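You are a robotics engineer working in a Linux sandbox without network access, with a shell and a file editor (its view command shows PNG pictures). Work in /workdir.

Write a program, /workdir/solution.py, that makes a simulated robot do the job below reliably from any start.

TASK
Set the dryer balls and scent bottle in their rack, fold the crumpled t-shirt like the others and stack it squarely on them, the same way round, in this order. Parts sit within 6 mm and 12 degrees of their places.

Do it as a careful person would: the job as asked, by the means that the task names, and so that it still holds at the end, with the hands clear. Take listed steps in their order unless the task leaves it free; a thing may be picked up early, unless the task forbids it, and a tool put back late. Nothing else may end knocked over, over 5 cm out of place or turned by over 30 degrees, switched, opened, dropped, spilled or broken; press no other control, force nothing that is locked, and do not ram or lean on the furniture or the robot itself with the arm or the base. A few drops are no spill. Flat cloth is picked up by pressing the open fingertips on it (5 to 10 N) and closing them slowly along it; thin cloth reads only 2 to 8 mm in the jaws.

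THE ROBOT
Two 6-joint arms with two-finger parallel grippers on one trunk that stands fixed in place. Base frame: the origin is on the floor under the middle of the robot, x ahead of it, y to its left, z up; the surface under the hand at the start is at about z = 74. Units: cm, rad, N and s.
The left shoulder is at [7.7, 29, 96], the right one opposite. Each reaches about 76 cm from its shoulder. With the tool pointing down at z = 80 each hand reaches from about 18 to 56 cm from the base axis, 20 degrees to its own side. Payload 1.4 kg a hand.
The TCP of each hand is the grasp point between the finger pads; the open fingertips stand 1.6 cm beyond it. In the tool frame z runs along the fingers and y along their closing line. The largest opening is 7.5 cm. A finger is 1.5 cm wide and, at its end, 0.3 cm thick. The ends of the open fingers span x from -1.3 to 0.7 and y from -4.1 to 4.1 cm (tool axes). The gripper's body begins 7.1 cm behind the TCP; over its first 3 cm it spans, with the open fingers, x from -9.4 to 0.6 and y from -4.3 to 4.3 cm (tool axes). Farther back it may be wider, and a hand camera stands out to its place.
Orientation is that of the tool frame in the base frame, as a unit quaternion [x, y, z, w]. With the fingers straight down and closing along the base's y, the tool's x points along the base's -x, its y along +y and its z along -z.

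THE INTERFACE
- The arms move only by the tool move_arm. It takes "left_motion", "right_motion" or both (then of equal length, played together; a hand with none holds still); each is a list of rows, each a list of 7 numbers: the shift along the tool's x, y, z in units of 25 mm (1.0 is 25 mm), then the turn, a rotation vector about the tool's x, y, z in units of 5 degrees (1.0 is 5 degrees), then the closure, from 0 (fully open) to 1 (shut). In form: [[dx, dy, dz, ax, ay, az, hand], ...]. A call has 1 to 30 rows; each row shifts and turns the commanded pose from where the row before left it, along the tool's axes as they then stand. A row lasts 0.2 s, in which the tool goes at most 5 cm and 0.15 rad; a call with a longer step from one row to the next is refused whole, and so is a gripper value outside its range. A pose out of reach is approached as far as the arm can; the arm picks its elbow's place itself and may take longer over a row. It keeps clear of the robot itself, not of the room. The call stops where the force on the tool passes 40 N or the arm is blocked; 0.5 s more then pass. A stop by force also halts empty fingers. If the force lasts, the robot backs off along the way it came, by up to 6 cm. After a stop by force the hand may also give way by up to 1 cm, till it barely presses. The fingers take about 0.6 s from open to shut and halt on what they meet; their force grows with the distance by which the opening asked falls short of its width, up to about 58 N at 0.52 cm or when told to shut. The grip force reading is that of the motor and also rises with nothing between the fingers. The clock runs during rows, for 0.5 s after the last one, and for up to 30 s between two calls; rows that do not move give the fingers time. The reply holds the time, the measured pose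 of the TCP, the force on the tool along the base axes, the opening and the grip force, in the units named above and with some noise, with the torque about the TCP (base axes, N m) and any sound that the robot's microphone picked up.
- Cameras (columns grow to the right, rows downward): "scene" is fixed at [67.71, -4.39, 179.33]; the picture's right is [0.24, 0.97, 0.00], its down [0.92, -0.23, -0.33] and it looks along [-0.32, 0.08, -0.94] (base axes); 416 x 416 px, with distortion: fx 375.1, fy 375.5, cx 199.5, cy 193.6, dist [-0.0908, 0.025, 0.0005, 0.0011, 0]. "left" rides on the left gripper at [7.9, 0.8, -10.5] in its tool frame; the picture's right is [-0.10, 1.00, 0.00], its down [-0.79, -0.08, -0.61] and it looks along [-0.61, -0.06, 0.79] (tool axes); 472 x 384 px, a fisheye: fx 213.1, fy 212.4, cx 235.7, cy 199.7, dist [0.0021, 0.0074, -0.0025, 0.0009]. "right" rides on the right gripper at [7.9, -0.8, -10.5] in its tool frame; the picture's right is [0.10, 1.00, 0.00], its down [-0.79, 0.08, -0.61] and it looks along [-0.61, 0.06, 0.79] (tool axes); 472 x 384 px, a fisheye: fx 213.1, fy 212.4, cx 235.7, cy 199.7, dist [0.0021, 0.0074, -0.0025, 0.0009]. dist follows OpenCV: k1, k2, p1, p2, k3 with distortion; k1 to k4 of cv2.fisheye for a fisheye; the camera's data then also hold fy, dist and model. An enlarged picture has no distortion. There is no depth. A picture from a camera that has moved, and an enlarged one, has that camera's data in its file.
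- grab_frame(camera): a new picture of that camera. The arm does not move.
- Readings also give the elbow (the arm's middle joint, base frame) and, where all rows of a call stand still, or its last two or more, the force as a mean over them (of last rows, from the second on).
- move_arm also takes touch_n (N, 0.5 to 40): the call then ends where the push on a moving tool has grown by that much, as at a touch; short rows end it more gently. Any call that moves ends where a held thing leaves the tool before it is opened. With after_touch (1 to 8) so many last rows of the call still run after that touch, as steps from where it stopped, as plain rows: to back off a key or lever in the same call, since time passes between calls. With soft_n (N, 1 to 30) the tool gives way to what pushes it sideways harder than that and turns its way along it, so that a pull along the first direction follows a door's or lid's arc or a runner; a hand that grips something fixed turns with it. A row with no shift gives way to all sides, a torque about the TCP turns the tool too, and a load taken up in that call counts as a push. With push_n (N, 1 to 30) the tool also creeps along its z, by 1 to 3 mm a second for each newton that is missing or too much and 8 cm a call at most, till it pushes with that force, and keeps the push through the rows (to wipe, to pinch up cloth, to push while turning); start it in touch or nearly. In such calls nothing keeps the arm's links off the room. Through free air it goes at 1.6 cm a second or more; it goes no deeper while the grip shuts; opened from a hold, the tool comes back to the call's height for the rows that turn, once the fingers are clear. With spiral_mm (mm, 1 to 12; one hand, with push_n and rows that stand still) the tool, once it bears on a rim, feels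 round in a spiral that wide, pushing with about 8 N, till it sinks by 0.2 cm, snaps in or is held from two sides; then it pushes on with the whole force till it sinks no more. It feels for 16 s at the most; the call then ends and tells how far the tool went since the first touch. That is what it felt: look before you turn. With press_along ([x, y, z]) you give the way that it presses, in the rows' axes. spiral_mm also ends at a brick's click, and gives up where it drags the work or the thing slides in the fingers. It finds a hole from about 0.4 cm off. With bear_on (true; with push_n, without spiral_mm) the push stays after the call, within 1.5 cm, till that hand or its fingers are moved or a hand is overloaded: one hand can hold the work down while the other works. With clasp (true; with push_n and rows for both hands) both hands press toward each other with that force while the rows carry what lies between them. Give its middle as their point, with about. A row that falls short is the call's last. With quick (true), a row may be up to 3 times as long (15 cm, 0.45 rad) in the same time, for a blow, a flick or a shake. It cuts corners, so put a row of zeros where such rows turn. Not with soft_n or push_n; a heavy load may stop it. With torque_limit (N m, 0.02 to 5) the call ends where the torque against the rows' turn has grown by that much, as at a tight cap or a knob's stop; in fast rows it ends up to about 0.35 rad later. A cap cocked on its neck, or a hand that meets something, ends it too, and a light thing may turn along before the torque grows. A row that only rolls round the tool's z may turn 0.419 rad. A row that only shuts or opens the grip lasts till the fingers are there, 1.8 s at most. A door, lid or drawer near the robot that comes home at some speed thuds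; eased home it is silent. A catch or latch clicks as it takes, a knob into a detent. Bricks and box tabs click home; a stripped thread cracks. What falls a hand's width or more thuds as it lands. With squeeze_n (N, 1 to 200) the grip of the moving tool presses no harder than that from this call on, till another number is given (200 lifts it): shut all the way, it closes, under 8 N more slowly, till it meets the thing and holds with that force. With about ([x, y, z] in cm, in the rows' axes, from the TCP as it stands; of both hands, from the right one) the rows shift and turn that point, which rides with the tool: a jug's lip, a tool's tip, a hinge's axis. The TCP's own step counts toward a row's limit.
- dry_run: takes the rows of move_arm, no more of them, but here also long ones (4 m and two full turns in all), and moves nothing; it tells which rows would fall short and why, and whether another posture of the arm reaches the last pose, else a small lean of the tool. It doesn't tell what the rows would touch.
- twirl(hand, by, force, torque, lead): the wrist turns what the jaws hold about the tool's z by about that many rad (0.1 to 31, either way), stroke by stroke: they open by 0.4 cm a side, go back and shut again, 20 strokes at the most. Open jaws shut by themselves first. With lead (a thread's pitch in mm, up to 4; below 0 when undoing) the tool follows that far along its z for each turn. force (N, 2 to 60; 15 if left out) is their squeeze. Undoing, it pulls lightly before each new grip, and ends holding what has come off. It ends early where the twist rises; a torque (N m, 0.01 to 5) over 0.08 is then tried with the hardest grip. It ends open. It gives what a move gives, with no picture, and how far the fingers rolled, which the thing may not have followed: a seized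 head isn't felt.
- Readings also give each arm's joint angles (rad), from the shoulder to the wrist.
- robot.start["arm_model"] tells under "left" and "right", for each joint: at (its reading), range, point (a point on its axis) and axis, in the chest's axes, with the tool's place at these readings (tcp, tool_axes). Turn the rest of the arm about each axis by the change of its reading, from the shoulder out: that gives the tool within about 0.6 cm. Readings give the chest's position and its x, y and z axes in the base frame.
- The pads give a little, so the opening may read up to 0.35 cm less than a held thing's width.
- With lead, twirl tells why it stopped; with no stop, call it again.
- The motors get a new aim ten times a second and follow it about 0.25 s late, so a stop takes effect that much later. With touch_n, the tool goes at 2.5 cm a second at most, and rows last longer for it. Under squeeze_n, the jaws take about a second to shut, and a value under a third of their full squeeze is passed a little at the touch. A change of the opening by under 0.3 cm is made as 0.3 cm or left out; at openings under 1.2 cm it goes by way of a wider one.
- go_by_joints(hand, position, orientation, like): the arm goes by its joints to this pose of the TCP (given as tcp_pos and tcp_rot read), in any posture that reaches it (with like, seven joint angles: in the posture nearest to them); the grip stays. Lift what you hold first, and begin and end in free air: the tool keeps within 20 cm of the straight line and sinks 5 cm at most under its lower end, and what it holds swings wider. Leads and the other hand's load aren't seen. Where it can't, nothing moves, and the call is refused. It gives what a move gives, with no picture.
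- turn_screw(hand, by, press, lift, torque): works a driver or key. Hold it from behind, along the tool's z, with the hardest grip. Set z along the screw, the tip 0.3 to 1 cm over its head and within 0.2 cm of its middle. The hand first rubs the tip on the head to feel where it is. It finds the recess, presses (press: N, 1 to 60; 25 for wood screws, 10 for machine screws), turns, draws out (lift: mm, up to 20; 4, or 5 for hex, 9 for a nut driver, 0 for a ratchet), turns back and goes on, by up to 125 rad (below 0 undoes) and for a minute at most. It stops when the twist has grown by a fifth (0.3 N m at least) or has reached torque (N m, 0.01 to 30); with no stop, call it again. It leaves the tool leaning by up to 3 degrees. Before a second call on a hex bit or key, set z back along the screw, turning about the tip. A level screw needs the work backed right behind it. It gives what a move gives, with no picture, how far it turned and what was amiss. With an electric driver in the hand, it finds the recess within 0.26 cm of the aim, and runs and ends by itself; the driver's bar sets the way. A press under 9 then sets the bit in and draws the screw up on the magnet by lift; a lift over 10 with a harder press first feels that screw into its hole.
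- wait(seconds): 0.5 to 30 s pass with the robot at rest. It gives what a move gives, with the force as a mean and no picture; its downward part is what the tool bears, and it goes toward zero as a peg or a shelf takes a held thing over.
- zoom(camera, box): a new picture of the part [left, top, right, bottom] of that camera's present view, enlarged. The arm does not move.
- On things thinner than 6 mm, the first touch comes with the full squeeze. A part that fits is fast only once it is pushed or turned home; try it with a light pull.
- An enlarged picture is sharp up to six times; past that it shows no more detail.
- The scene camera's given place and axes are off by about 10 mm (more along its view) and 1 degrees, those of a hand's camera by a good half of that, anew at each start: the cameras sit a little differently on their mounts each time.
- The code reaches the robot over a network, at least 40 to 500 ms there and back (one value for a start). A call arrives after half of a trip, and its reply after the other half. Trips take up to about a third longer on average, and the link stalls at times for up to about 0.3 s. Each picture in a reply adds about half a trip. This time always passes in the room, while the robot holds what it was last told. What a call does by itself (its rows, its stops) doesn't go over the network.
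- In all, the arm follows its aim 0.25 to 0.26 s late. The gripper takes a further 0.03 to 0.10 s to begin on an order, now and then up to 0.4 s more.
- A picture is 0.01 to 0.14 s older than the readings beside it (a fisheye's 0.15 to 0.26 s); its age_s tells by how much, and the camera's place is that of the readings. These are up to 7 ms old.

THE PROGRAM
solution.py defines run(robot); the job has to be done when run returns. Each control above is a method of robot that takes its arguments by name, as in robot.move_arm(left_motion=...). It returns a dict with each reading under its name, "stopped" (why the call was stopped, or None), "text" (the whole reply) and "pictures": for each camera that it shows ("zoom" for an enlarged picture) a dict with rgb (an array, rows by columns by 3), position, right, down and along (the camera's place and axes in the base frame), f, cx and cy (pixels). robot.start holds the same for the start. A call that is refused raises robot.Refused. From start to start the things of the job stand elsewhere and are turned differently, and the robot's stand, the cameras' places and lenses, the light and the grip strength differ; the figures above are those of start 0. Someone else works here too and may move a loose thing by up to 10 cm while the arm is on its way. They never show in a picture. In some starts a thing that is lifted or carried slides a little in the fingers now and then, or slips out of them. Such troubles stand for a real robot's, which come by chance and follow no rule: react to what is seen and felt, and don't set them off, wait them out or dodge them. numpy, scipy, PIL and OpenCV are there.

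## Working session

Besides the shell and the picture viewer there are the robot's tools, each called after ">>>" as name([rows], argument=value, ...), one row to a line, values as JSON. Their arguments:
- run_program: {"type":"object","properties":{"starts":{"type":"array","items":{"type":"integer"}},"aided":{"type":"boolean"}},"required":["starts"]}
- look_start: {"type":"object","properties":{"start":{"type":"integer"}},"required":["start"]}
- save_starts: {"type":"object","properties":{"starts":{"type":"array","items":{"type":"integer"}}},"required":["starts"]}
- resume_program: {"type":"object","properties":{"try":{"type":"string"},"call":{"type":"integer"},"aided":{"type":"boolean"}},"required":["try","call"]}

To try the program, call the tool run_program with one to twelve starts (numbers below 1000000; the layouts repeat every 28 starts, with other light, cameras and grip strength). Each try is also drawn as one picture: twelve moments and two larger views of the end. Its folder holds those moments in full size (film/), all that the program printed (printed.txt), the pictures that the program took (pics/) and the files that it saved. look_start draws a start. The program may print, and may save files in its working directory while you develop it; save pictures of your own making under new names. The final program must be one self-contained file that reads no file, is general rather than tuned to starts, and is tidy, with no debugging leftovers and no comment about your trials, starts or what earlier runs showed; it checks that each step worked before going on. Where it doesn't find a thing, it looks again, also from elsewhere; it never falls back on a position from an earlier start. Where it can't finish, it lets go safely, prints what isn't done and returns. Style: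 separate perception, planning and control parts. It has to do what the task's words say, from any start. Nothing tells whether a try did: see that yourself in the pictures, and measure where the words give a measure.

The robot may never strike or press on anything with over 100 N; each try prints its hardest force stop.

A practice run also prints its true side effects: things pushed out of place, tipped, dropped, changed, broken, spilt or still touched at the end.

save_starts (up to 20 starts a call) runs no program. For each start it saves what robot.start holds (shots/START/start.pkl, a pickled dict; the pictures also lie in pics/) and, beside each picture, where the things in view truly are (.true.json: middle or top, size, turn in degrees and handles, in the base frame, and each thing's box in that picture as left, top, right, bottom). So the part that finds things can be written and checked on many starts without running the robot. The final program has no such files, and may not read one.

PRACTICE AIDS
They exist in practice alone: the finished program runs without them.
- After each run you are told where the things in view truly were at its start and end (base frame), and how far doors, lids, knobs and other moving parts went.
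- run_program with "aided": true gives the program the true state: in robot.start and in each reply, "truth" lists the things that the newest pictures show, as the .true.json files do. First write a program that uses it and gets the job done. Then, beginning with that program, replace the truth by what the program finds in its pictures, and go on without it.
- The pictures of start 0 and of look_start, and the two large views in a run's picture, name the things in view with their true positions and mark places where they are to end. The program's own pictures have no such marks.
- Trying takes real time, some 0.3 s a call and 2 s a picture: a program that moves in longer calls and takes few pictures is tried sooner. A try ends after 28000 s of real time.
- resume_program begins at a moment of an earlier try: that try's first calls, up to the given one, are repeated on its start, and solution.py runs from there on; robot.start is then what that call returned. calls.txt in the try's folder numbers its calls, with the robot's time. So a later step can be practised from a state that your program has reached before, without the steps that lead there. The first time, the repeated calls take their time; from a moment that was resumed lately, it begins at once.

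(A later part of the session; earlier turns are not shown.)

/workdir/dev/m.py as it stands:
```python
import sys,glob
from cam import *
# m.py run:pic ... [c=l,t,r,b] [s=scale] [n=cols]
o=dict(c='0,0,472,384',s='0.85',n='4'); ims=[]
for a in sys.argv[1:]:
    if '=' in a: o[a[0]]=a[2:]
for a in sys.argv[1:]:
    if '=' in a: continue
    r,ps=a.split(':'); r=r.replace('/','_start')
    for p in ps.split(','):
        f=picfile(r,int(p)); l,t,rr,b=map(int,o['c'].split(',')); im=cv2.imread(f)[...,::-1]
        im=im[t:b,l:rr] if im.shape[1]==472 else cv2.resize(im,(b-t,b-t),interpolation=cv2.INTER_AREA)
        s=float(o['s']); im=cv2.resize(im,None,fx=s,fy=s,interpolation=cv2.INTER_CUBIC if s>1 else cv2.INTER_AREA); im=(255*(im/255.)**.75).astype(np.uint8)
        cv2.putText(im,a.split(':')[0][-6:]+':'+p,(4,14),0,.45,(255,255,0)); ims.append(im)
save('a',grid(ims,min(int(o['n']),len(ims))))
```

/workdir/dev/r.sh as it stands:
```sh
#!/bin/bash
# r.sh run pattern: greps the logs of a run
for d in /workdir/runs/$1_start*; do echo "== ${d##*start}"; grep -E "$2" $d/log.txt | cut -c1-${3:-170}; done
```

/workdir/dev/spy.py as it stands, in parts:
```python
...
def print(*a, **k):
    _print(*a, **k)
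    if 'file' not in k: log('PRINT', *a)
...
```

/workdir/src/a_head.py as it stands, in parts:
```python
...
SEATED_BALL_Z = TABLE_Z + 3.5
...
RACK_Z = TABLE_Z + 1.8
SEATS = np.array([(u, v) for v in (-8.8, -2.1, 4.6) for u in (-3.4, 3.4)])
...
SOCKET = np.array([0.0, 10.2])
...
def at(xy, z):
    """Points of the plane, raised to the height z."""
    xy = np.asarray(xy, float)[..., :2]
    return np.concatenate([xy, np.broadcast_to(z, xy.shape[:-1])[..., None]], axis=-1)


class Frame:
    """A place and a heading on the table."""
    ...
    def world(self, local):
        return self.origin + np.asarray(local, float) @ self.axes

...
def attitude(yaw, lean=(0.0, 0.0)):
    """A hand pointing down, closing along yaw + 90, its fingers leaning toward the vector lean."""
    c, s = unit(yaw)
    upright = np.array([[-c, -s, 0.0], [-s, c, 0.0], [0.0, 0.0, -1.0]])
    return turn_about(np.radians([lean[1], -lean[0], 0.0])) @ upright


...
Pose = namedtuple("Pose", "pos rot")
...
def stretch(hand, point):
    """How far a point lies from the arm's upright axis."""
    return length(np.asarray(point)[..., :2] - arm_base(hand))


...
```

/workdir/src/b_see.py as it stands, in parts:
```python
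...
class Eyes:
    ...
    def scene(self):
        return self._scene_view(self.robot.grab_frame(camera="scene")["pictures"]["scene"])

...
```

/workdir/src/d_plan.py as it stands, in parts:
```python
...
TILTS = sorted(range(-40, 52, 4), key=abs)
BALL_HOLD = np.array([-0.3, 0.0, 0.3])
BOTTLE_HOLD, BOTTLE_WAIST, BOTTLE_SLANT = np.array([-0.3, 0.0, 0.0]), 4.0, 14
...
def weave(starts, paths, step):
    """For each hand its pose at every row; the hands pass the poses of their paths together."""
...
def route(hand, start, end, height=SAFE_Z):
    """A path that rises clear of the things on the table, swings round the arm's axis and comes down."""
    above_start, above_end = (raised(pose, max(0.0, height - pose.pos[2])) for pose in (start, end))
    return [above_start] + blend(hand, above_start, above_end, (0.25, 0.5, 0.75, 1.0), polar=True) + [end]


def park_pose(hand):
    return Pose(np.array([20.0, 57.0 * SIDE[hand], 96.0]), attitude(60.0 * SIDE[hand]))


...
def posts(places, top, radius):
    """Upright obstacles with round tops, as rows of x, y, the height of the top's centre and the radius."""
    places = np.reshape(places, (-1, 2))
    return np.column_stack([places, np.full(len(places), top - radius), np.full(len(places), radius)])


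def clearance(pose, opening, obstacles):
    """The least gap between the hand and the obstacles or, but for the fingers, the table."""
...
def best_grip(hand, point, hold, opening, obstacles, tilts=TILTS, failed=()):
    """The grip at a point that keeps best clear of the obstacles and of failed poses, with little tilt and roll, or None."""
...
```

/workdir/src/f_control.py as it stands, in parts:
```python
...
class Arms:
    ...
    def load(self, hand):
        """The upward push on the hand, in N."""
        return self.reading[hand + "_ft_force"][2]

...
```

>>> run_program(starts=[11,20,4,14], aided=true)

```text
start 11: the program ran to its end; ended at 470 s after 341 calls; force stops 0; side effects: none; picture: runs/042_start11/film.png
truly, at the start (base frame, cm): wooden ball rack middle [61.0, 17.3, 74.9], turned -113.0 degrees; wool dryer ball middle [32.1, 14.3, 76.6], turned -162.0 degrees; wool dryer ball middle [39.8, 11.0, 76.6], turned -94.0 degrees; wool dryer ball middle [29.9, -7.4, 76.6], turned 8.0 degrees; wool dryer ball middle [41.3, 2.7, 76.6], turned 70.0 degrees; wool dryer ball middle [53.4, -0.5, 76.6], turned -77.0 degrees; wool dryer ball middle [42.6, -26.8, 76.6], turned 177.0 degrees; scent bottle middle [22.0, -0.6, 77.2], turned -113.0 degrees; teal t-shirt middle [50.7, -17.5, 76.2], its own corners (two of the hem, then the upper outer ends) [[45.7, -20.0, 74.3], [51.1, -17.0, 74.2], [54.1, -23.7, 74.1], [46.1, -6.1, 74.2]], the middle of its top edge [55.2, -13.9, 74.2], 22% lying open; folded teal t-shirt middle [52.4, -45.1, 77.1], turned -88.0 degrees; folded teal t-shirt middle [52.2, -44.8, 75.0], turned -91.0 degrees
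truly, at the end (base frame, cm): wooden ball rack middle [59.2, 17.9, 74.9], turned -113.0 degrees; wool dryer ball middle [64.3, 13.8, 78.4], turned -93.0 degrees; wool dryer ball middle [56.0, 15.7, 77.5], turned -136.0 degrees; wool dryer ball middle [64.5, 19.2, 77.5], turned 39.0 degrees; wool dryer ball middle [58.6, 21.7, 77.5], turned 90.0 degrees; wool dryer ball middle [52.6, 24.3, 77.5], turned -62.0 degrees; wool dryer ball middle [50.0, 18.3, 77.5], turned -136.0 degrees; scent bottle middle [68.5, 14.1, 77.7], turned -40.0 degrees; teal t-shirt middle [50.7, -17.5, 76.2], its own corners (two of the hem, then the upper outer ends) [[45.7, -20.0, 74.3], [51.1, -17.0, 74.2], [54.1, -23.7, 74.1], [46.1, -6.1, 74.2]], the middle of its top edge [55.2, -13.9, 74.2], 22% lying open; wooden tray middle [40.0, 73.0, 75.1], turned -90.0 degrees; folded teal t-shirt middle [52.4, -45.1, 77.1], turned -88.0 degrees; folded teal t-shirt middle [52.2, -44.8, 75.0], turned -91.0 degrees
Racking a bottle: the bottle does not go into its socket.
Not done: the bottle not in the rack

start 20: the program ran to its end; ended at 236 s after 174 calls; force stops 1, the hardest at 40 N; side effects: none; picture: runs/042_start20/film.png
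truly, at the start (base frame, cm): wooden ball rack middle [42.1, 14.5, 74.9], turned -78.0 degrees; wool dryer ball middle [22.3, 9.9, 76.6], turned -114.0 degrees; wool dryer ball middle [39.6, -1.9, 76.6], turned 14.0 degrees; wool dryer ball middle [48.8, 0.4, 76.6], turned 49.0 degrees; wool dryer ball middle [27.7, -15.3, 76.6], turned -73.0 degrees; wool dryer ball middle [25.5, -7.5, 76.6], turned -98.0 degrees; wool dryer ball middle [21.4, -28.4, 76.6], turned -167.0 degrees; scent bottle middle [31.5, -30.8, 77.2], turned -88.0 degrees; teal t-shirt middle [42.2, -24.0, 76.2], its own corners (two of the hem, then the upper outer ends) [[37.1, -26.4, 74.3], [42.6, -23.4, 74.2], [45.4, -30.2, 74.1], [37.8, -12.5, 74.1]], the middle of its top edge [46.7, -20.5, 74.2], 22% lying open
truly, at the end (base frame, cm): wooden ball rack middle [41.7, 14.6, 74.9], turned -78.0 degrees; wool dryer ball middle [34.0, 9.6, 77.5], turned -66.0 degrees; wool dryer ball middle [46.7, 12.3, 77.5], turned 95.0 degrees; wool dryer ball middle [45.4, 18.7, 77.5], turned 136.0 degrees; wool dryer ball middle [40.5, 11.0, 77.5], turned 6.0 degrees; wool dryer ball middle [39.0, 17.4, 77.5], turned 13.0 degrees; wool dryer ball middle [32.7, 16.0, 77.5], turned 10.0 degrees; scent bottle middle [51.6, 16.7, 77.7], turned -38.0 degrees; teal t-shirt middle [42.2, -24.0, 76.2], its own corners (two of the hem, then the upper outer ends) [[37.1, -26.4, 74.3], [42.6, -23.4, 74.2], [45.4, -30.2, 74.1], [37.8, -12.5, 74.1]], the middle of its top edge [46.7, -20.5, 74.2], 22% lying open; folded teal t-shirt middle [43.9, -64.2, 77.1], turned -109.0 degrees; folded teal t-shirt middle [43.7, -63.7, 75.0], turned -111.0 degrees
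Done.

start 4: the program crashed; ended at 5 s after 1 calls; force stops 0; side effects: none; picture: runs/042_start4/film.png
truly, at the start (base frame, cm): wooden ball rack middle [31.6, 39.9, 74.9], turned 31.0 degrees; wool dryer ball middle [28.4, 10.7, 76.6], turned -80.0 degrees; wool dryer ball middle [25.9, 20.0, 76.6], turned 52.0 degrees; wool dryer ball middle [44.1, 11.3, 76.6], turned -127.0 degrees; wool dryer ball middle [49.4, 26.0, 76.6], turned -148.0 degrees; wool dryer ball middle [26.2, -24.3, 76.6], turned 19.0 degrees; wool dryer ball middle [28.2, -0.2, 76.6], turned -133.0 degrees; scent bottle middle [26.8, -11.7, 77.2], turned 144.0 degrees; teal t-shirt middle [40.2, -0.9, 76.2], its own corners (two of the hem, then the upper outer ends) [[34.8, -1.9, 74.3], [40.8, -0.4, 74.2], [41.8, -7.7, 74.1], [38.9, 11.4, 74.2]], the middle of its top edge [45.5, 1.4, 74.2], 21% lying open
truly, at the end (base frame, cm): wooden ball rack middle [31.6, 39.9, 74.9], turned 31.0 degrees; wool dryer ball middle [28.4, 10.7, 76.6], turned -80.0 degrees; wool dryer ball middle [25.9, 20.0, 76.6], turned 52.0 degrees; wool dryer ball middle [44.1, 11.3, 76.6], turned -127.0 degrees; wool dryer ball middle [49.4, 26.0, 76.6], turned -148.0 degrees; wool dryer ball middle [26.2, -24.3, 76.6], turned 19.0 degrees; wool dryer ball middle [28.2, -0.2, 76.6], turned -133.0 degrees; scent bottle middle [26.8, -11.7, 77.2], turned 144.0 degrees; teal t-shirt middle [40.2, -0.9, 76.2], its own corners (two of the hem, then the upper outer ends) [[34.8, -1.9, 74.3], [40.8, -0.4, 74.2], [41.8, -7.7, 74.1], [38.9, 11.4, 74.2]], the middle of its top edge [45.5, 1.4, 74.2], 21% lying open; wooden tray middle [35.0, 83.0, 75.1], turned -90.0 degrees; folded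 teal t-shirt middle [49.2, -39.5, 77.1], turned -74.0 degrees; folded teal t-shirt middle [49.1, -38.7, 75.0], turned -76.0 degrees
Traceback (most recent call last):
  File "solution.py", line 1329, in run
    place.find_table_and_rack()
    ~~~~~~~~~~~~~~~~~~~~~~~~~^^
  File "solution.py", line 944, in find_table_and_rack
    self.arms.park()
    ~~~~~~~~~~~~~~^^
  File "solution.py", line 896, in park
    self.travel({hand: park_pose(hand) for hand in away})
    ~~~~~~~~~~~^^^^^^^^^^^^^^^^^^^^^^^^^^^^^^^^^^^^^^^^^^
  File "solution.py", line 875, in travel
    self.move({hand: route(hand, self.aim[hand], goal, height) for hand, goal in goals.items()})
    ~~~~~~~~~^^^^^^^^^^^^^^^^^^^^^^^^^^^^^^^^^^^^^^^^^^^^^^^^^^^^^^^^^^^^^^^^^^^^^^^^^^^^^^^^^^^
  File "solution.py", line 864, in move
    raise Trouble("the arm was " + self.reading["stopped"])
<run_path>.Trouble: the arm was stopped in row 20 (right hand): the arm was blocked; the commanded pose is now the measured one

start 14: the program crashed; ended at 510 s after 380 calls; force stops 0; side effects: none; picture: runs/042_start14/film.png
truly, at the start (base frame, cm): wooden ball rack middle [55.9, 34.9, 74.9], turned 93.0 degrees; wool dryer ball middle [47.6, 3.8, 76.6], turned -4.0 degrees; wool dryer ball middle [67.3, 3.4, 76.6], turned -174.0 degrees; wool dryer ball middle [53.1, 21.6, 76.6], turned 3.0 degrees; wool dryer ball middle [41.5, 19.9, 76.6], turned 33.0 degrees; wool dryer ball middle [43.2, -5.8, 76.6], turned 35.0 degrees; wool dryer ball middle [35.1, -21.6, 76.6], turned -111.0 degrees; scent bottle middle [42.5, -15.3, 77.2], turned 22.0 degrees; teal t-shirt middle [57.2, -14.0, 76.2], its own corners (two of the hem, then the upper outer ends) [[52.1, -16.4, 74.3], [57.6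, -13.4, 74.2], [60.4, -20.2, 74.1], [52.8, -2.5, 74.1]], the middle of its top edge [61.7, -10.5, 74.2], 22% lying open
truly, at the end (base frame, cm): wooden ball rack middle [53.5, 34.6, 74.9], turned 94.0 degrees; wool dryer ball middle [55.3, 38.0, 77.5], turned 41.0 degrees; wool dryer ball middle [49.3, 31.0, 77.5], turned -164.0 degrees; wool dryer ball middle [62.2, 31.9, 77.4], turned -20.0 degrees; wool dryer ball middle [61.7, 38.4, 77.5], turned 62.0 degrees; wool dryer ball middle [55.7, 31.5, 77.4], turned 47.0 degrees; wool dryer ball middle [48.8, 37.6, 77.4], turned -41.0 degrees; scent bottle middle [39.9, 33.3, 76.3], turned 90.0 degrees; teal t-shirt middle [57.2, -14.0, 76.2], its own corners (two of the hem, then the upper outer ends) [[52.1, -16.4, 74.3], [57.6, -13.4, 74.2], [60.4, -20.2, 74.1], [52.8, -2.5, 74.1]], the middle of its top edge [61.7, -10.5, 74.2], 22% lying open; wooden tray middle [50.0, 73.0, 75.1], turned -90.0 degrees
Racking a bottle: the rack is not seen from the hand.
Racking a bottle: nothing is held: the left hand reads 1.68 cm.
Traceback (most recent call last):
  File "solution.py", line 1053, in run
    self.seat_bottle()
    ~~~~~~~~~~~~~~~~^^
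  File "solution.py", line 1272, in seat_bottle
    self.insert_bottle()
    ~~~~~~~~~~~~~~~~~~^^
  File "solution.py", line 1316, in insert_bottle
    way, up = self.way_to_socket()
              ~~~~~~~~~~~~~~~~~~^^
  File "solution.py", line 1225, in way_to_socket
    self.check_hold("left", 2 * BOTTLE_RADIUS - 0.1)
    ~~~~~~~~~~~~~~~^^^^^^^^^^^^^^^^^^^^^^^^^^^^^^^^^
  File "solution.py", line 1104, in check_hold
    raise Trouble(f"nothing is held: the {hand} hand reads {self.arms.opening(hand)} cm")
<run_path>.Trouble: nothing is held: the left hand reads 1.68 cm

During handling of the above exception, another exception occurred:

Traceback (most recent call last):
  File "solution.py", line 1330, in run
    undone = Racking(place).run()
  File "solution.py", line 1059, in run
    self.put_down_all()
    ~~~~~~~~~~~~~~~~~^^
  File "solution.py", line 1070, in put_down_all
    self.set_aside(hand)
    ~~~~~~~~~~~~~~^^^^^^
  File "solution.py", line 1087, in set_aside
    self.set_down(hand, pose)
    ~~~~~~~~~~~~~^^^^^^^^^^^^
  File "solution.py", line 1091, in set_down
    self.arms.travel({hand: raised(pose, 3.0)})
    ~~~~~~~~~~~~~~~~^^^^^^^^^^^^^^^^^^^^^^^^^^^
  File "solution.py", line 875, in travel
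    self.move({hand: route(hand, self.aim[hand], goal, height) for hand, goal in goals.items()})
    ~~~~~~~~~^^^^^^^^^^^^^^^^^^^^^^^^^^^^^^^^^^^^^^^^^^^^^^^^^^^^^^^^^^^^^^^^^^^^^^^^^^^^^^^^^^^
  File "solution.py", line 864, in move
    raise Trouble("the arm was " + self.reading["stopped"])
<run_path>.Trouble: the arm was stopped in row 3 (left hand): the held thing left the tool; the commanded pose is now the measured one
```

```bash
cd /workdir/dev && ./r.sh 042 "PRINT|socket|!!|rack match|way|down|swept"
```

```text
== 11
 43  58.8    socket tilt 50 score 0.4 foot [1.7 0.  3.3]
 44  58.8    rack match 0.41
 48  69.9    way [-2.1  1.3 -8.7] slid [ 0.8 -0.2  0.3] up [-0.3  0.   1. ] 0.94 0.95 TRUE middle-socket [ 0.  -0.2  8.7] tilt 13
 50  72.5    way [ 0.9 -0.2 -0.6] slid [-0.1 -0.1  0. ] up [-0.1  0.1  1. ] 0.97 0.98 TRUE middle-socket [-2.1  0.6  1.3] tilt 10
 60  82.5    down [ 0.7 -0.1 -0.9] [-3.9, 0.6, 1.8]
 61  83.9    swept [ 0.4 -0.1 -1.5] [10.4, -3.4, -2.4]
 62  83.9    way [-1.4  0.6  0.1] slid [-1.2 -0.3  1. ] up [-0.3  0.1  0.9] 0.91 0.97 TRUE middle-socket [-0.7  0.3 -0.7] tilt 11
 64  85.9    rack match 0.41
 68  97.8    way [-0.7  0.2  0. ] slid [-0.2 -0.2  0.2] up [-0.3  0.1  1. ] 0.93 0.98 TRUE middle-socket [-0.4  0.3  0. ] tilt 12
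 70  99.8    way [-1.   0.2 -4.6] slid [-0.2 -0.2  0.1] up [-0.3  0.1  1. ] 0.96 0.97 TRUE middle-socket [-0.5  0.4  4.6] tilt 12
 72 101.9    way [ 0.2 -0.3 -3.5] slid [-0.1 -0.1 -0. ] up [-0.2  0.1  1. ] 0.95 0.97 TRUE middle-socket [-1.3  0.6  3.2] tilt 9
 81 111.3    down [ 1.1 -0.4 -0.1] [-5.2, 1.6, 3.9]
 82 112.6    swept [ 1.6 -0.6  1. ] [-2.3, -0.3, 4.2]
 83 113.9    swept [ 0.6 -0.3 -0.1] [10.2, -2.1, 1.2]
 84 115.2    swept [ 0.2 -0.2 -0.2] [11.1, -2.9, 0.1]
 85 116.5    swept [-0.4 -0.1 -0.5] [4.6, -1.5, 2.1]
 86 117.8    swept [-1.1  0.  -1. ] [10.2, -2.1, -0.7]
 87 117.8    way [-0.7  0.2 -0.1] slid [-1.5 -0.3  1.2] up [-0.4  0.1  0.9] 0.69 0.95 TRUE middle-socket [-1.   0.2 -0.8] tilt 16
 89 120.0    way [ 0.9 -0.1 -1.5] slid [-0.  -0.2  0.1] up [-0.3  0.1  1. ] 0.97 0.96 TRUE middle-socket [-2.   0.6  1.3] tilt 11
 91 122.0    way [-0.4  0.1 -3.9] slid [-0.5 -0.  -0.2] up [-0.2  0.1  1. ] 0.98 1.00 TRUE middle-socket [-0.6  0.3  3.7] tilt 10
100 131.2    down [ 0.7 -0.5 -0.5] [-8.4, 1.2, 3.6]
101 132.7    swept [ 0.6 -0.4 -0.5] [8.4, -1.9, 1.1]
102 134.0    swept [ 0.4 -0.4 -0.6] [9.7, -1.3, -0.2]
103 135.3    swept [ 0.3 -0.3 -0.7] [8.8, -1.6, -1.6]
104 136.6    swept [-0.1 -0.2 -0.7] [8.4, -2.2, 0.2]
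105 137.9    swept [-0.7 -0.1 -0.7] [9.3, -1.5, 0.5]
106 137.9    way [-2.1  0.1 -0.6] slid [-2.8  0.1  1.6] up [-0.7  0.1  0.7] 0.63 0.81 TRUE middle-socket [-0.8  0.3 -1.2] tilt 15
108 140.0    rack match 0.47
112 150.9    way [ 4.3 -0.4 -3.9] slid [-0.1 -0.2  0.2] up [-0.2  0.1  1. ] 0.95 0.97 TRUE middle-socket [-5.2  0.8  3.8] tilt 7
114 153.4    way [ 0.5  0.4 -1.9] slid [-0.1 -0.2  0. ] up [-0.2  0.1  1. ] 0.96 0.97 TRUE middle-socket [-1.2  0.   1.7] tilt 7
122 161.6    down [1.1 0.  0.2] [-12.6, 2.6, 5.0]
123 162.9    swept [ 1.1 -0.   0.1] [-3.3, 0.9, 3.5]
124 164.2    swept [1.  0.1 0.1] [9.7, -2.3, -1.2]
125 165.5    swept [0.6 0.3 0.1] [6.6, -1.7, -0.3]
126 166.8    swept [ 0.   0.2 -0. ] [7.5, -2.5, -0.1]
127 168.1    swept [-0.4  0.2 -0. ] [8.5, -2.4, -0.9]
128 169.4    swept [-0.7  0.2 -0. ] [7.5, -1.8, 0.6]
129 169.4    way [ 0.2 -0.2 -0.3] slid [0.1 0.1 0.1] up [-0.3  0.1  0.9] 0.98 0.99 TRUE middle-socket [-1.1  0.6  0.2] tilt 14
130 171.6 PRINT Racking a bottle: the bottle does not go into its socket.
153 205.1    socket tilt 42 score 0.8 foot [ 1.5 -0.   3.7]
154 205.1    rack match 0.34
158 216.1    way [-2.7  1.2 -8.9] slid [-0.7 -0.  -0.1] up [-0.3  0.1  1. ] 0.97 0.98 TRUE middle-socket [ 0.1 -0.5  8.2] tilt 13
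160 218.8    way [ 1.7  0.1 -0.9] slid [ 0.4 -0.2  0.4] up [-0.2  0.1  1. ] 0.97 0.98 TRUE middle-socket [-2.6  0.4  0.7] tilt 8
172 230.8    down [ 1.1 -0.2 -0.6] [0.4, -0.8, 1.2]
173 232.1    swept [ 0.9 -0.2 -0.7] [4.9, -1.2, 2.7]
174 233.4    swept [ 0.8 -0.2 -0.7] [11.2, -3.4, 1.0]
175 234.7    swept [ 0.7 -0.1 -0.8] [11.8, -3.4, 0.1]
176 236.0    swept [ 0.1 -0.1 -1. ] [11.7, -2.6, -0.1]
177 237.3    swept [-0.7  0.1 -1.7] [8.3, -3.0, -1.1]
178 237.3    way [-1.5  0.5  0.1] slid [-1.4 -0.4  0.9] up [-0.4  0.2  0.9] 0.88 0.95 TRUE middle-socket [-0.8  0.4 -0.8] tilt 16
180 239.5    way [ 1.  -0.1  2.2] slid [-0.9 -0.4 -0.4] up [-0.1  0.1  1. ] 0.64 0.74 TRUE middle-socket [-0.5  0.3 -1.2] tilt 9
184 243.9    socket: top [-0.3  0.2  5.1] [-0.3  0.1  0.9] 0.77 0.91 TRUE middle-socket [-0.1  0.2 -1.3] tilt 0
238 324.9    rack match 0.54
279 394.1    rack match 0.56
289 410.7    rack match 0.45
293 421.7    rack match 0.45
293 421.7    socket: top [-0.1  0.1  5.2] [-0.1  0.   1. ] 0.48 0.53 TRUE middle-socket [-0.1  0.2 -1.3] tilt 0
341 470.0 PRINT Not done: the bottle not in the rack
== 14
141 207.2    socket tilt 42 score 0.4 foot [0.8 0.  2.4]
142 207.2    way [-0.9 -1.  -5.5] slid [-0.1  0.1  0. ] up [-0.1 -0.2  1. ] 0.94 0.97 TRUE middle-socket [ 0.1 -0.4  5.7] tilt 13
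144 209.7    rack match 0.47
148 217.8    rack match 0.52
148 217.8    way [-0.  -0.3 -4. ] slid [-0.1 -0.  -0. ] up [-0.1 -0.2  1. ] 0.94 0.98 TRUE middle-socket [-0.9 -1.4  4.2] tilt 15
155 225.2    down [ 0.3  0.5 -0.2] [-3.3, -2.1, 5.7]
156 226.5    swept [ 0.3  0.2 -0.2] [1.5, -0.7, 3.1]
157 227.8    swept [ 0.2 -0.  -0.2] [0.9, 0.5, 1.9]
158 229.2    swept [-0.  -0.4 -0.2] [2.3, 1.4, 2.7]
159 230.5    swept [-0.1 -0.7 -0.3] [0.1, 2.0, 3.4]
160 230.5    rack match 0.42
164 239.3    rack match 0.38
164 239.3 PRINT Racking a bottle: the rack is not seen from the hand.
187 277.8    socket tilt 10 score 1.0 foot [-0.4  0.   4.2]
188 277.8    way [-1.3 -0.6 -4.7] slid [-0.2 -0.1 -0.2] up [-0.1 -0.2  1. ] 0.95 0.91 TRUE middle-socket [ 0.5 -0.6  5.7] tilt 16
190 280.2    way [ 0.2 -0.3 -2.3] slid [-0.1 -0.1 -0.3] up [-0.1 -0.2  1. ] 0.96 0.97 TRUE middle-socket [-1.  -0.8  3. ] tilt 15
199 289.5    down [ 0.3  0.6 -0.7] [1.2, -0.4, 1.2]
200 290.8    swept [ 0.4  0.3 -0.8] [5.0, 0.5, 2.8]
201 292.2    swept [ 0.4  0.2 -0.8] [4.7, 1.9, 2.4]
202 293.6    swept [ 0.5  0.  -1.4] [5.3, 4.2, 0.5]
203 293.6    way [-0.9 -1.   1.6] slid [-0.5  0.2 -0.2] up [-0.2 -0.3  0.9] 0.96 0.97 TRUE middle-socket [-0.2 -0.8 -0.7] tilt 18
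205 295.8    way [-0.5  0.2  2.1] slid [-0.1  0.  -0.3] up [0.1 0.2 1. ] 0.98 0.98 TRUE middle-socket [ 0.3  0.  -0.2] tilt 5
209 300.4    socket: top [0.4 1.8 5.5] [0.  0.3 1. ] 0.70 0.85 TRUE middle-socket [ 0.5  1.  -1. ] tilt 25
214 308.8    socket: top [0.2 1.7 6.2] [0.  0.3 1. ] 0.54 0.80 TRUE middle-socket [ 0.5  1.  -1. ] tilt 25
223 323.4    socket tilt 34 score 0.7 foot [0.9 0.  4.1]
224 323.4    way [-1.7 -0.4 -3.6] slid [ 0.4 -0.   0.3] up [-0.2 -0.   1. ] 0.98 0.98 TRUE middle-socket [0.4 0.  3.7] tilt 14
226 325.7    way [ 0.4  0.1 -1.9] slid [ 0.3 -0.1  0.1] up [-0.2 -0.   1. ] 0.97 0.97 TRUE middle-socket [-1.4 -0.4  1.8] tilt 13
234 334.2    down [ 1.   0.1 -0.1] [-2.3, -0.7, 5.0]
235 335.6    swept [ 0.9  0.2 -0.1] [2.8, -0.6, 2.0]
236 336.9    swept [ 0.3  0.2 -0.4] [3.6, 0.7, -1.4]
237 338.2    swept [ 0.2  0.1 -0.5] [6.0, 0.4, -1.3]
238 339.5    swept [-0.   0.1 -0.4] [8.0, -0.2, -3.3]
239 340.9    swept [-0.2  0.1 -0.5] [6.5, 0.8, -1.1]
240 342.2    swept [-0.4  0.2 -0.4] [5.2, 0.2, 1.2]
241 342.2    way [-0.8 -0.2  0.3] slid [-0.   0.   0.4] up [-0.3 -0.1  0.9] 0.96 0.98 TRUE middle-socket [-0.8 -0.2 -0.6] tilt 20
243 344.5    rack match 0.58
243 344.5    way [ 3.3 -0.2 -2.1] slid [0.3 0.  0.2] up [-0.2 -0.   1. ] 0.94 0.94 TRUE middle-socket [-4.3 -0.6  2.1] tilt 12
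245 347.1    way [-0.   0.2 -3.1] slid [0.2 0.  0.2] up [-0.2 -0.1  1. ] 0.98 0.98 TRUE middle-socket [-1.1 -0.6  3. ] tilt 16
253 355.7    down [ 1.1  0.2 -0.1] [-1.0, 0.3, 3.7]
254 357.0    swept [ 1.   0.3 -0.1] [1.4, -0.3, 5.0]
255 358.3    swept [ 0.4  0.3 -0.4] [4.8, 0.7, -1.8]
256 359.7    swept [ 0.3  0.1 -0.4] [4.9, 1.3, -1.4]
257 361.0    swept [ 0.2  0.1 -0.4] [5.5, 0.4, -1.6]
258 362.3    swept [-0.1  0.1 -0.3] [4.9, 1.7, -0.9]
259 363.6    swept [-0.3  0.1 -0.3] [4.6, -0.2, 0.0]
260 363.6    way [-0.8 -0.   0.1] slid [ 0.  -0.   0.4] up [-0.4 -0.   0.9] 0.96 0.98 TRUE middle-socket [-0.9 -0.3 -0.5] tilt 23
262 365.8    way [ 3.4 -0.  -2.7] slid [ 0.1 -0.1  0.3] up [-0.2 -0.   1. ] 0.97 0.97 TRUE middle-socket [-4.7 -0.6  2.2] tilt 15
264 368.2    way [ 0.1  0.1 -2.6] slid [ 0.2 -0.   0.2] up [-0.3 -0.   1. ] 0.98 0.98 TRUE middle-socket [-1.4 -0.5  2.4] tilt 19
271 375.8    down [ 1.1 -0.3  0.2] [-2.5, 1.0, 3.6]
272 377.1    swept [ 1.  -0.2  0.2] [3.4, 0.1, -0.2]
273 378.4    swept [ 0.8 -0.2  0.2] [3.3, 1.7, 0.2]
274 379.8    swept [ 0.4 -0.2  0.1] [3.6, 1.4, 0.8]
275 381.1    swept [ 0.  -0.1 -0.1] [4.1, 1.7, -1.3]
276 382.4    swept [-0.3 -0.1 -0. ] [4.7, 1.4, 0.8]
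277 383.8    swept [-0.6 -0.2  0. ] [5.0, 1.7, -1.1]
278 383.8    way [-0.1 -0.  -0.3] slid [ 0.2 -0.   0.3] up [-0.4 -0.1  0.9] 0.98 0.98 TRUE middle-socket [-1.2 -0.4 -0.2] tilt 26
280 386.0    way [ 3.3  0.4 -2.9] slid [0.2 0.  0.2] up [-0.3 -0.1  1. ] 0.96 0.97 TRUE middle-socket [-4.5 -0.9  2.6] tilt 19
282 388.5    way [-0.6  0.2 -3.1] slid [ 0.2 -0.   0.2] up [-0.3 -0.1  1. ] 0.98 0.98 TRUE middle-socket [-0.7 -0.7  2.9] tilt 18
291 397.9    down [ 0.7  0.4 -0.9] [-0.3, -0.1, 2.6]
292 399.3    swept [ 0.6  0.4 -1. ] [1.6, -0.7, 2.6]
293 400.6    swept [ 0.5  0.4 -0.9] [4.1, 1.0, 0.3]
294 401.9    swept [ 0.4  0.3 -0.9] [5.0, 0.4, 1.0]
295 403.2    swept [ 0.3  0.4 -0.9] [5.4, -1.2, 0.7]
296 404.5    swept [ 0.   0.3 -0.9] [4.7, 0.2, 1.2]
297 405.8    swept [-0.4  0.3 -0.8] [5.5, -0.4, 1.0]
298 405.8    rack match 0.57
298 405.8    way [-0.7 -0.1  0.8] slid [ 0.1 -0.3  0.4] up [-0.4  0.   0.9] 0.88 0.98 TRUE middle-socket [-0.8  0.  -1.1] tilt 25
300 408.3    way [5.  0.2 2.1] slid [-0.3 -0.   0.4] up [-0.1  0.   1. ] 0.82 0.91 TRUE middle-socket [ 0.3  0.1 -1.3] tilt 1
304 414.2    socket: top [0.1 0.4 5.2] [-0.1  0.   1. ] 0.82 0.84 TRUE middle-socket [ 0.3  0.2 -1.3] tilt 0
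309 422.5    socket: top [0.6 0.3 6.3] [0.1 0.1 1. ] 0.58 0.72 TRUE middle-socket [ 0.3  0.2 -1.3] tilt 0
318 437.3    socket tilt 34 score 0.6 foot [ 1.4 -0.   4.1]
319 437.3    way [-0.8  0.2 -4. ] slid [ 0.  -0.3 -0.2] up [-0.3 -0.   1. ] 0.87 0.88 TRUE middle-socket [-1.6 -0.1  4.5] tilt 23
321 439.6    way [ 0.2 -0.  -2.2] slid [ 0.2  0.1 -0.3] up [-0.2 -0.1  1. ] 0.96 0.97 TRUE middle-socket [-2.2 -0.1  2.5] tilt 22
329 448.0    down [ 0.7  0.2 -0.2] [-1.2, -1.1, 4.6]
330 449.4    swept [ 0.7  0.2 -0.2] [2.4, -0.3, 3.1]
331 450.7    swept [ 0.6  0.2 -0.1] [3.6, 0.1, 1.2]
332 452.0    swept [ 0.5  0.1 -0. ] [4.7, 0.3, 0.3]
333 453.3    swept [ 0.3  0.1 -0. ] [2.6, 0.4, 3.5]
334 454.8    swept [-0.1  0.1 -0. ] [6.4, 0.1, 1.8]
335 456.1    swept [-0.3  0.1  0. ] [4.6, 0.1, 3.9]
336 456.1    way [-0.3 -0.1 -0. ] slid [ 0.3 -0.  -0.4] up [-0.3 -0.   1. ] 0.92 0.97 TRUE middle-socket [-2.2  0.   0.1] tilt 27
338 458.2    rack match 0.53
338 458.2    way [ 4.3 -0.2 -2. ] slid [ 0.1  0.  -0.3] up [-0.2  0.   1. ] 0.84 0.88 TRUE middle-socket [-6.7 -0.5  2.8] tilt 19
340 460.5    way [ 0.3  0.1 -3.5] slid [ 0.1  0.  -0.3] up [-0.2 -0.   1. ] 0.94 0.97 TRUE middle-socket [-2.5 -0.2  3.7] tilt 22
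348 469.4    down [ 1.  -0.  -0.1] [-1.7, 0.2, 4.9]
349 470.7    swept [ 1.1  0.  -0.1] [2.7, 0.6, 2.5]
350 472.1    swept [ 0.9 -0.   0. ] [4.0, 0.4, 0.2]
351 473.4    swept [0.7 0.  0. ] [3.0, 0.8, 1.6]
352 474.7    swept [0.5 0.  0.1] [3.2, 0.6, 4.4]
353 476.0    swept [-0.  -0.1  0.1] [3.7, 1.2, 2.4]
354 477.4    swept [-0.6 -0.2 -0. ] [3.3, 0.7, 2.8]
355 477.4    rack match 0.50
359 484.6    rack match 0.52
359 484.6    way [ 3.1 -0.6 -0.1] slid [ 0.3  0.1 -0.4] up [-0.2 -0.   1. ] 0.92 0.97 TRUE middle-socket [-5.2 -0.3  0.2] tilt 20
361 486.8    way [ 4.5  0.4 -4.3] slid [ 0.5  0.1 -0.5] up [-0.2 -0.1  1. ] 0.93 0.96 TRUE middle-socket [-6.6 -0.5  4.6] tilt 18
363 489.5    way [-0.2 -0.2 -2.7] slid [ 0.3 -0.  -0.5] up [-0.3 -0.   1. ] 0.93 0.98 TRUE middle-socket [-2.1  0.   2.8] tilt 23
373 499.8    down [ 1.5 -0.  -0.9] [-0.5, 1.3, 3.8]
374 501.1    swept [ 1.5  0.  -0.9] [3.8, 1.3, -0.3]
375 502.5    swept [ 1.4 -0.  -0.9] [4.3, 1.3, -0.8]
376 503.8    swept [ 1.3  0.  -0.9] [4.9, 0.9, -0.8]
377 505.2    swept [ 1.  -0.1 -0.8] [5.0, 2.0, 0.3]
378 506.5    swept [ 0.8 -0.1 -0.8] [4.7, 0.5, 0.3]
379 507.8    swept [ 0.6 -0.1 -0.8] [4.6, 1.2, 1.6]
379 507.8 PRINT Racking a bottle: nothing is held: the left hand reads 1.68 cm.
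380 509.9    !! STOP stopped in row 3 (left hand): the held thing left the tool; the commanded pose is now the measured one {'left': array([39. , 33.2, 83.1])}
== 20
 41  55.6    socket tilt 14 score 1.3 foot [-0.2 -0.   4. ]
 42  55.6    way [-1.   0.7 -5.6] slid [-0.2 -0.  -0.2] up [-0.2  0.   1. ] 0.99 0.99 TRUE middle-socket [-0.4 -0.3  5.6] tilt 14
 44  57.6    way [ 0.9 -0.2 -1.2] slid [-0.1 -0.  -0.2] up [-0.3  0.1  1. ] 0.99 0.99 TRUE middle-socket [-1.9  0.4  0.8] tilt 15
 53  65.2    down [ 0.3 -0.1 -0.1] [-3.5, 0.1, 5.1]
 54  66.3    swept [ 0.2 -0.1 -0.2] [1.1, -0.9, 6.6]
 55  67.5    swept [ 0.  -0.  -0.9] [5.3, -1.2, 1.4]
 56  68.7    swept [-0.1 -0.  -0.9] [6.5, -2.7, 1.6]
 57  69.8    swept [-0.2  0.  -1. ] [5.1, -2.2, 1.9]
 58  71.0    swept [-0.2  0.  -1.1] [7.0, -2.0, 1.8]
 59  72.1    swept [-0.5  0.1 -1.1] [5.8, -2.3, 1.0]
 60  72.1    way [-0.8  0.4  0.7] slid [-0.9 -0.  -0.1] up [-0.4  0.1  0.9] 0.98 0.99 TRUE middle-socket [-1.1  0.3 -1.1] tilt 23
 62  74.0    way [-0.2  0.1  1.8] slid [-0.9 -0.  -0.5] up [ 0.1 -0.   1. ] 0.99 1.00 TRUE middle-socket [ 0.  -0.1 -1.3] tilt 2
 66  77.8    socket: top [ 0.1 -0.   5.1] [ 0. -0.  1.] 0.93 0.93 TRUE middle-socket [-0.1 -0.  -1.3] tilt 0
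 90 112.5    rack match 0.50
124 159.2    !! STOP stopped in row 1 (left hand): the force on the tool passed its limit at 40 N (the readings are from after the stop); the commanded pose is now the me
174 235.3    socket: top [-0.   0.1  5.1] [-0.  0.  1.] 0.89 0.91 TRUE middle-socket [-0.1 -0.  -1.3] tilt 0
174 235.3 PRINT Done.
== 4
  1   4.9    !! STOP stopped in row 20 (right hand): the arm was blocked; the commanded pose is now the measured one {'left': array([20. , 56.7, 96.1]), 'right': array([ 
```

```bash
cd /workdir/dev && cut -c1-330 ../runs/042_start4/log.txt; grep -E "^ ?(11[0-9]|12[0-9]) " ../runs/042_start20/log.txt | cut -c1-330; cat > t15.py <<'E'
from lib import *
tr=weave({'right':Pose(np.array([30.,-14,97]),attitude(0))},{'right':route('right',Pose(np.array([30.,-14,97]),attitude(0)),park_pose('right'))},4.5)['right']
print(len(tr),tr[-1].pos)
import lay
for i in range(28):
    s=json.load(open(glob.glob(f'/workdir/shots/{i}/pics/*scene.true.json')[0])); s=s if isinstance(s,list) else s['things']
    R=[t for t in s if 'rack' in t['name']][0]; rack=Frame(R['centre'],R['yaw'])
    top=np.moveaxis(np.mgrid[-5.6:5.7:1.6,-11.2:11.3:1.6],0,-1); base=posts(rack.world(top),RACK_Z-.8,1.)
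    bottle=posts(rack.world(SOCKET),74.5+6.9,1.8); order=np.argsort(-stretch('left',rack.world(SEATS))); out=[]
    for k,j in enumerate(order):
        ob=np.vstack([base,posts(rack.world(SEATS[order[:k]]),SEATED_BALL_Z+2.6,2.6)])
        g=[best_grip('left',at(rack.world(SEATS[j]),77.8),BALL_HOLD,6.4,o) for o in (ob,np.vstack([ob,bottle]))]
        out.append('%.1f/%.1f'%tuple(clearance(x.pose,6.4,o) if x else -9 for x,o in zip(g,(ob,np.vstack([ob,bottle])))))
    g=best_grip('left',at(rack.world(SOCKET),78.5),BOTTLE_HOLD,4,base,np.add(TILTS,14))
    print(i,'socket r %.0f tilt %d'%(stretch('left',rack.world(SOCKET)),g.tilt),*out)
E
python3 t15.py 2>&1 | tail -30; python3 m.py '042/20:119,122' '042/4:1' s=1
```

```text
  1   4.9    !! STOP stopped in row 20 (right hand): the arm was blocked; the commanded pose is now the measured one {'left': array([20. , 56.7, 96.1]), 'right': array([ 20.2, -56.6,  96. ])}
112 143.7 ball left [24.8 -7.9] tilt -8 score 0.9 seen [1.2 1.7 0.8] 0.97 1 true-seen [-0.4 -1.2 -0.8]
123 158.3    seat 2 tilt 0 score 0.4 err [-0.2 -0.6  0.8] vs plan [ 0.1  0.8 -0.7]
124 159.2    !! STOP stopped in row 1 (left hand): the force on the tool passed its limit at 40 N (the readings are from after the stop); the commanded pose is now the measured one {'left': array([38.9, 17.7, 77.5])}
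128 165.4 ball left [21.6 10. ] tilt -36 score 0.4 seen [1.1 0.9 1.2] 0.91 1 true-seen [-0.3 -0.9 -1.2]
15 [ 20. -57.  96.]
0 socket r 31 tilt 14 1.5/1.5 1.5/1.5 1.6/1.6 0.4/0.4 1.6/1.6 0.6/0.6
1 socket r 43 tilt 14 1.3/1.3 1.2/1.2 1.3/1.4 1.0/1.0 1.4/1.4 0.5/0.5
2 socket r 54 tilt 18 1.5/1.4 1.4/1.4 1.5/1.5 0.4/0.4 1.5/1.5 0.4/0.4
3 socket r 51 tilt 14 1.6/1.5 1.4/1.0 1.6/1.6 0.5/0.5 1.5/1.5 0.6/0.6
4 socket r 28 tilt 14 1.5/1.5 1.5/1.5 1.6/1.6 1.5/1.5 0.5/0.5 0.5/0.5
5 socket r 39 tilt 14 1.2/1.2 1.5/1.5 1.5/1.5 1.6/1.6 0.6/0.6 0.5/0.5
6 socket r 36 tilt 14 1.4/1.4 1.6/1.6 1.5/1.5 1.4/0.9 0.5/0.5 0.6/0.6
7 socket r 44 tilt 14 1.3/1.3 1.2/1.2 1.4/1.3 1.0/1.0 1.4/1.4 0.4/0.4
8 socket r 34 tilt 14 1.4/1.4 1.5/1.5 1.5/1.5 1.4/0.8 0.5/0.5 0.5/0.5
9 socket r 33 tilt 14 1.5/1.5 1.5/1.5 1.5/1.5 0.5/0.5 1.6/1.6 0.5/0.5
10 socket r 62 tilt 38 1.3/1.3 1.3/1.3 1.4/1.4 0.7/0.7 1.5/1.5 0.5/0.5
11 socket r 67 tilt 50 1.3/1.3 1.2/1.2 1.4/1.4 0.8/0.8 1.5/1.5 0.5/0.5
12 socket r 56 tilt 22 1.3/1.3 1.5/1.5 1.4/1.0 1.5/1.5 0.5/0.5 0.6/0.6
13 socket r 41 tilt 14 1.4/1.4 1.6/1.6 1.6/1.6 1.4/0.8 0.5/0.5 0.5/0.5
14 socket r 40 tilt 14 1.3/1.3 1.3/1.3 1.4/1.4 0.7/0.7 1.6/1.6 0.5/0.5
15 socket r 37 tilt 14 1.5/1.5 1.6/1.6 1.5/1.5 1.5/1.5 0.6/0.6 0.6/0.3
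16 socket r 47 tilt 14 1.3/1.3 1.3/1.3 1.3/1.3 1.4/1.4 0.7/0.7 0.6/0.6
17 socket r 36 tilt 14 1.5/1.5 1.4/1.4 1.6/1.6 1.5/1.5 1.4/0.9 0.4/0.4
18 socket r 35 tilt 14 1.5/1.5 1.5/1.5 1.6/1.6 0.6/0.6 1.6/1.6 0.5/0.5
19 socket r 45 tilt 14 1.5/1.4 1.4/1.0 1.5/1.5 0.6/0.6 1.5/1.5 0.5/0.5
20 socket r 48 tilt 14 1.6/1.5 1.5/1.0 1.5/1.5 0.6/0.6 1.5/1.5 0.6/0.6
21 socket r 55 tilt 22 1.5/1.4 1.5/1.4 1.5/1.5 0.6/0.6 1.5/1.5 0.6/0.6
22 socket r 39 tilt 14 1.6/1.5 1.4/1.2 1.6/1.6 0.5/0.5 1.3/1.3 0.3/0.3
23 socket r 33 tilt 14 1.4/1.4 1.6/1.6 1.5/1.5 0.5/0.5 1.6/1.6 0.5/0.5
24 socket r 39 tilt 14 1.6/1.5 1.4/1.4 1.6/1.6 0.6/0.6 1.4/1.4 0.5/0.5
25 socket r 55 tilt 22 1.3/1.1 1.3/1.3 1.5/1.5 1.4/0.9 0.6/0.6 0.5/0.5
26 socket r 46 tilt 14 1.6/1.5 1.6/1.6 1.5/1.5 1.5/0.9 0.5/0.5 0.5/0.5
27 socket r 47 tilt 14 1.6/1.4 1.6/1.6 1.6/1.6 1.4/0.8 0.5/0.5 0.5/0.5Traceback (most recent call last):
  File "/workdir/dev/m.py", line 11, in <module>
    f=picfile(r,int(p)); l,t,rr,b=map(int,o['c'].split(',')); im=cv2.imread(f)[...,::-1]
  File "/workdir/dev/cam.py", line 44, in picfile
    return fs[max(k for k,c in enumerate(cs) if c<=call)]
              ~~~^^^^^^^^^^^^^^^^^^^^^^^^^^^^^^^^^^^^^^^
ValueError: max() iterable argument is empty
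```

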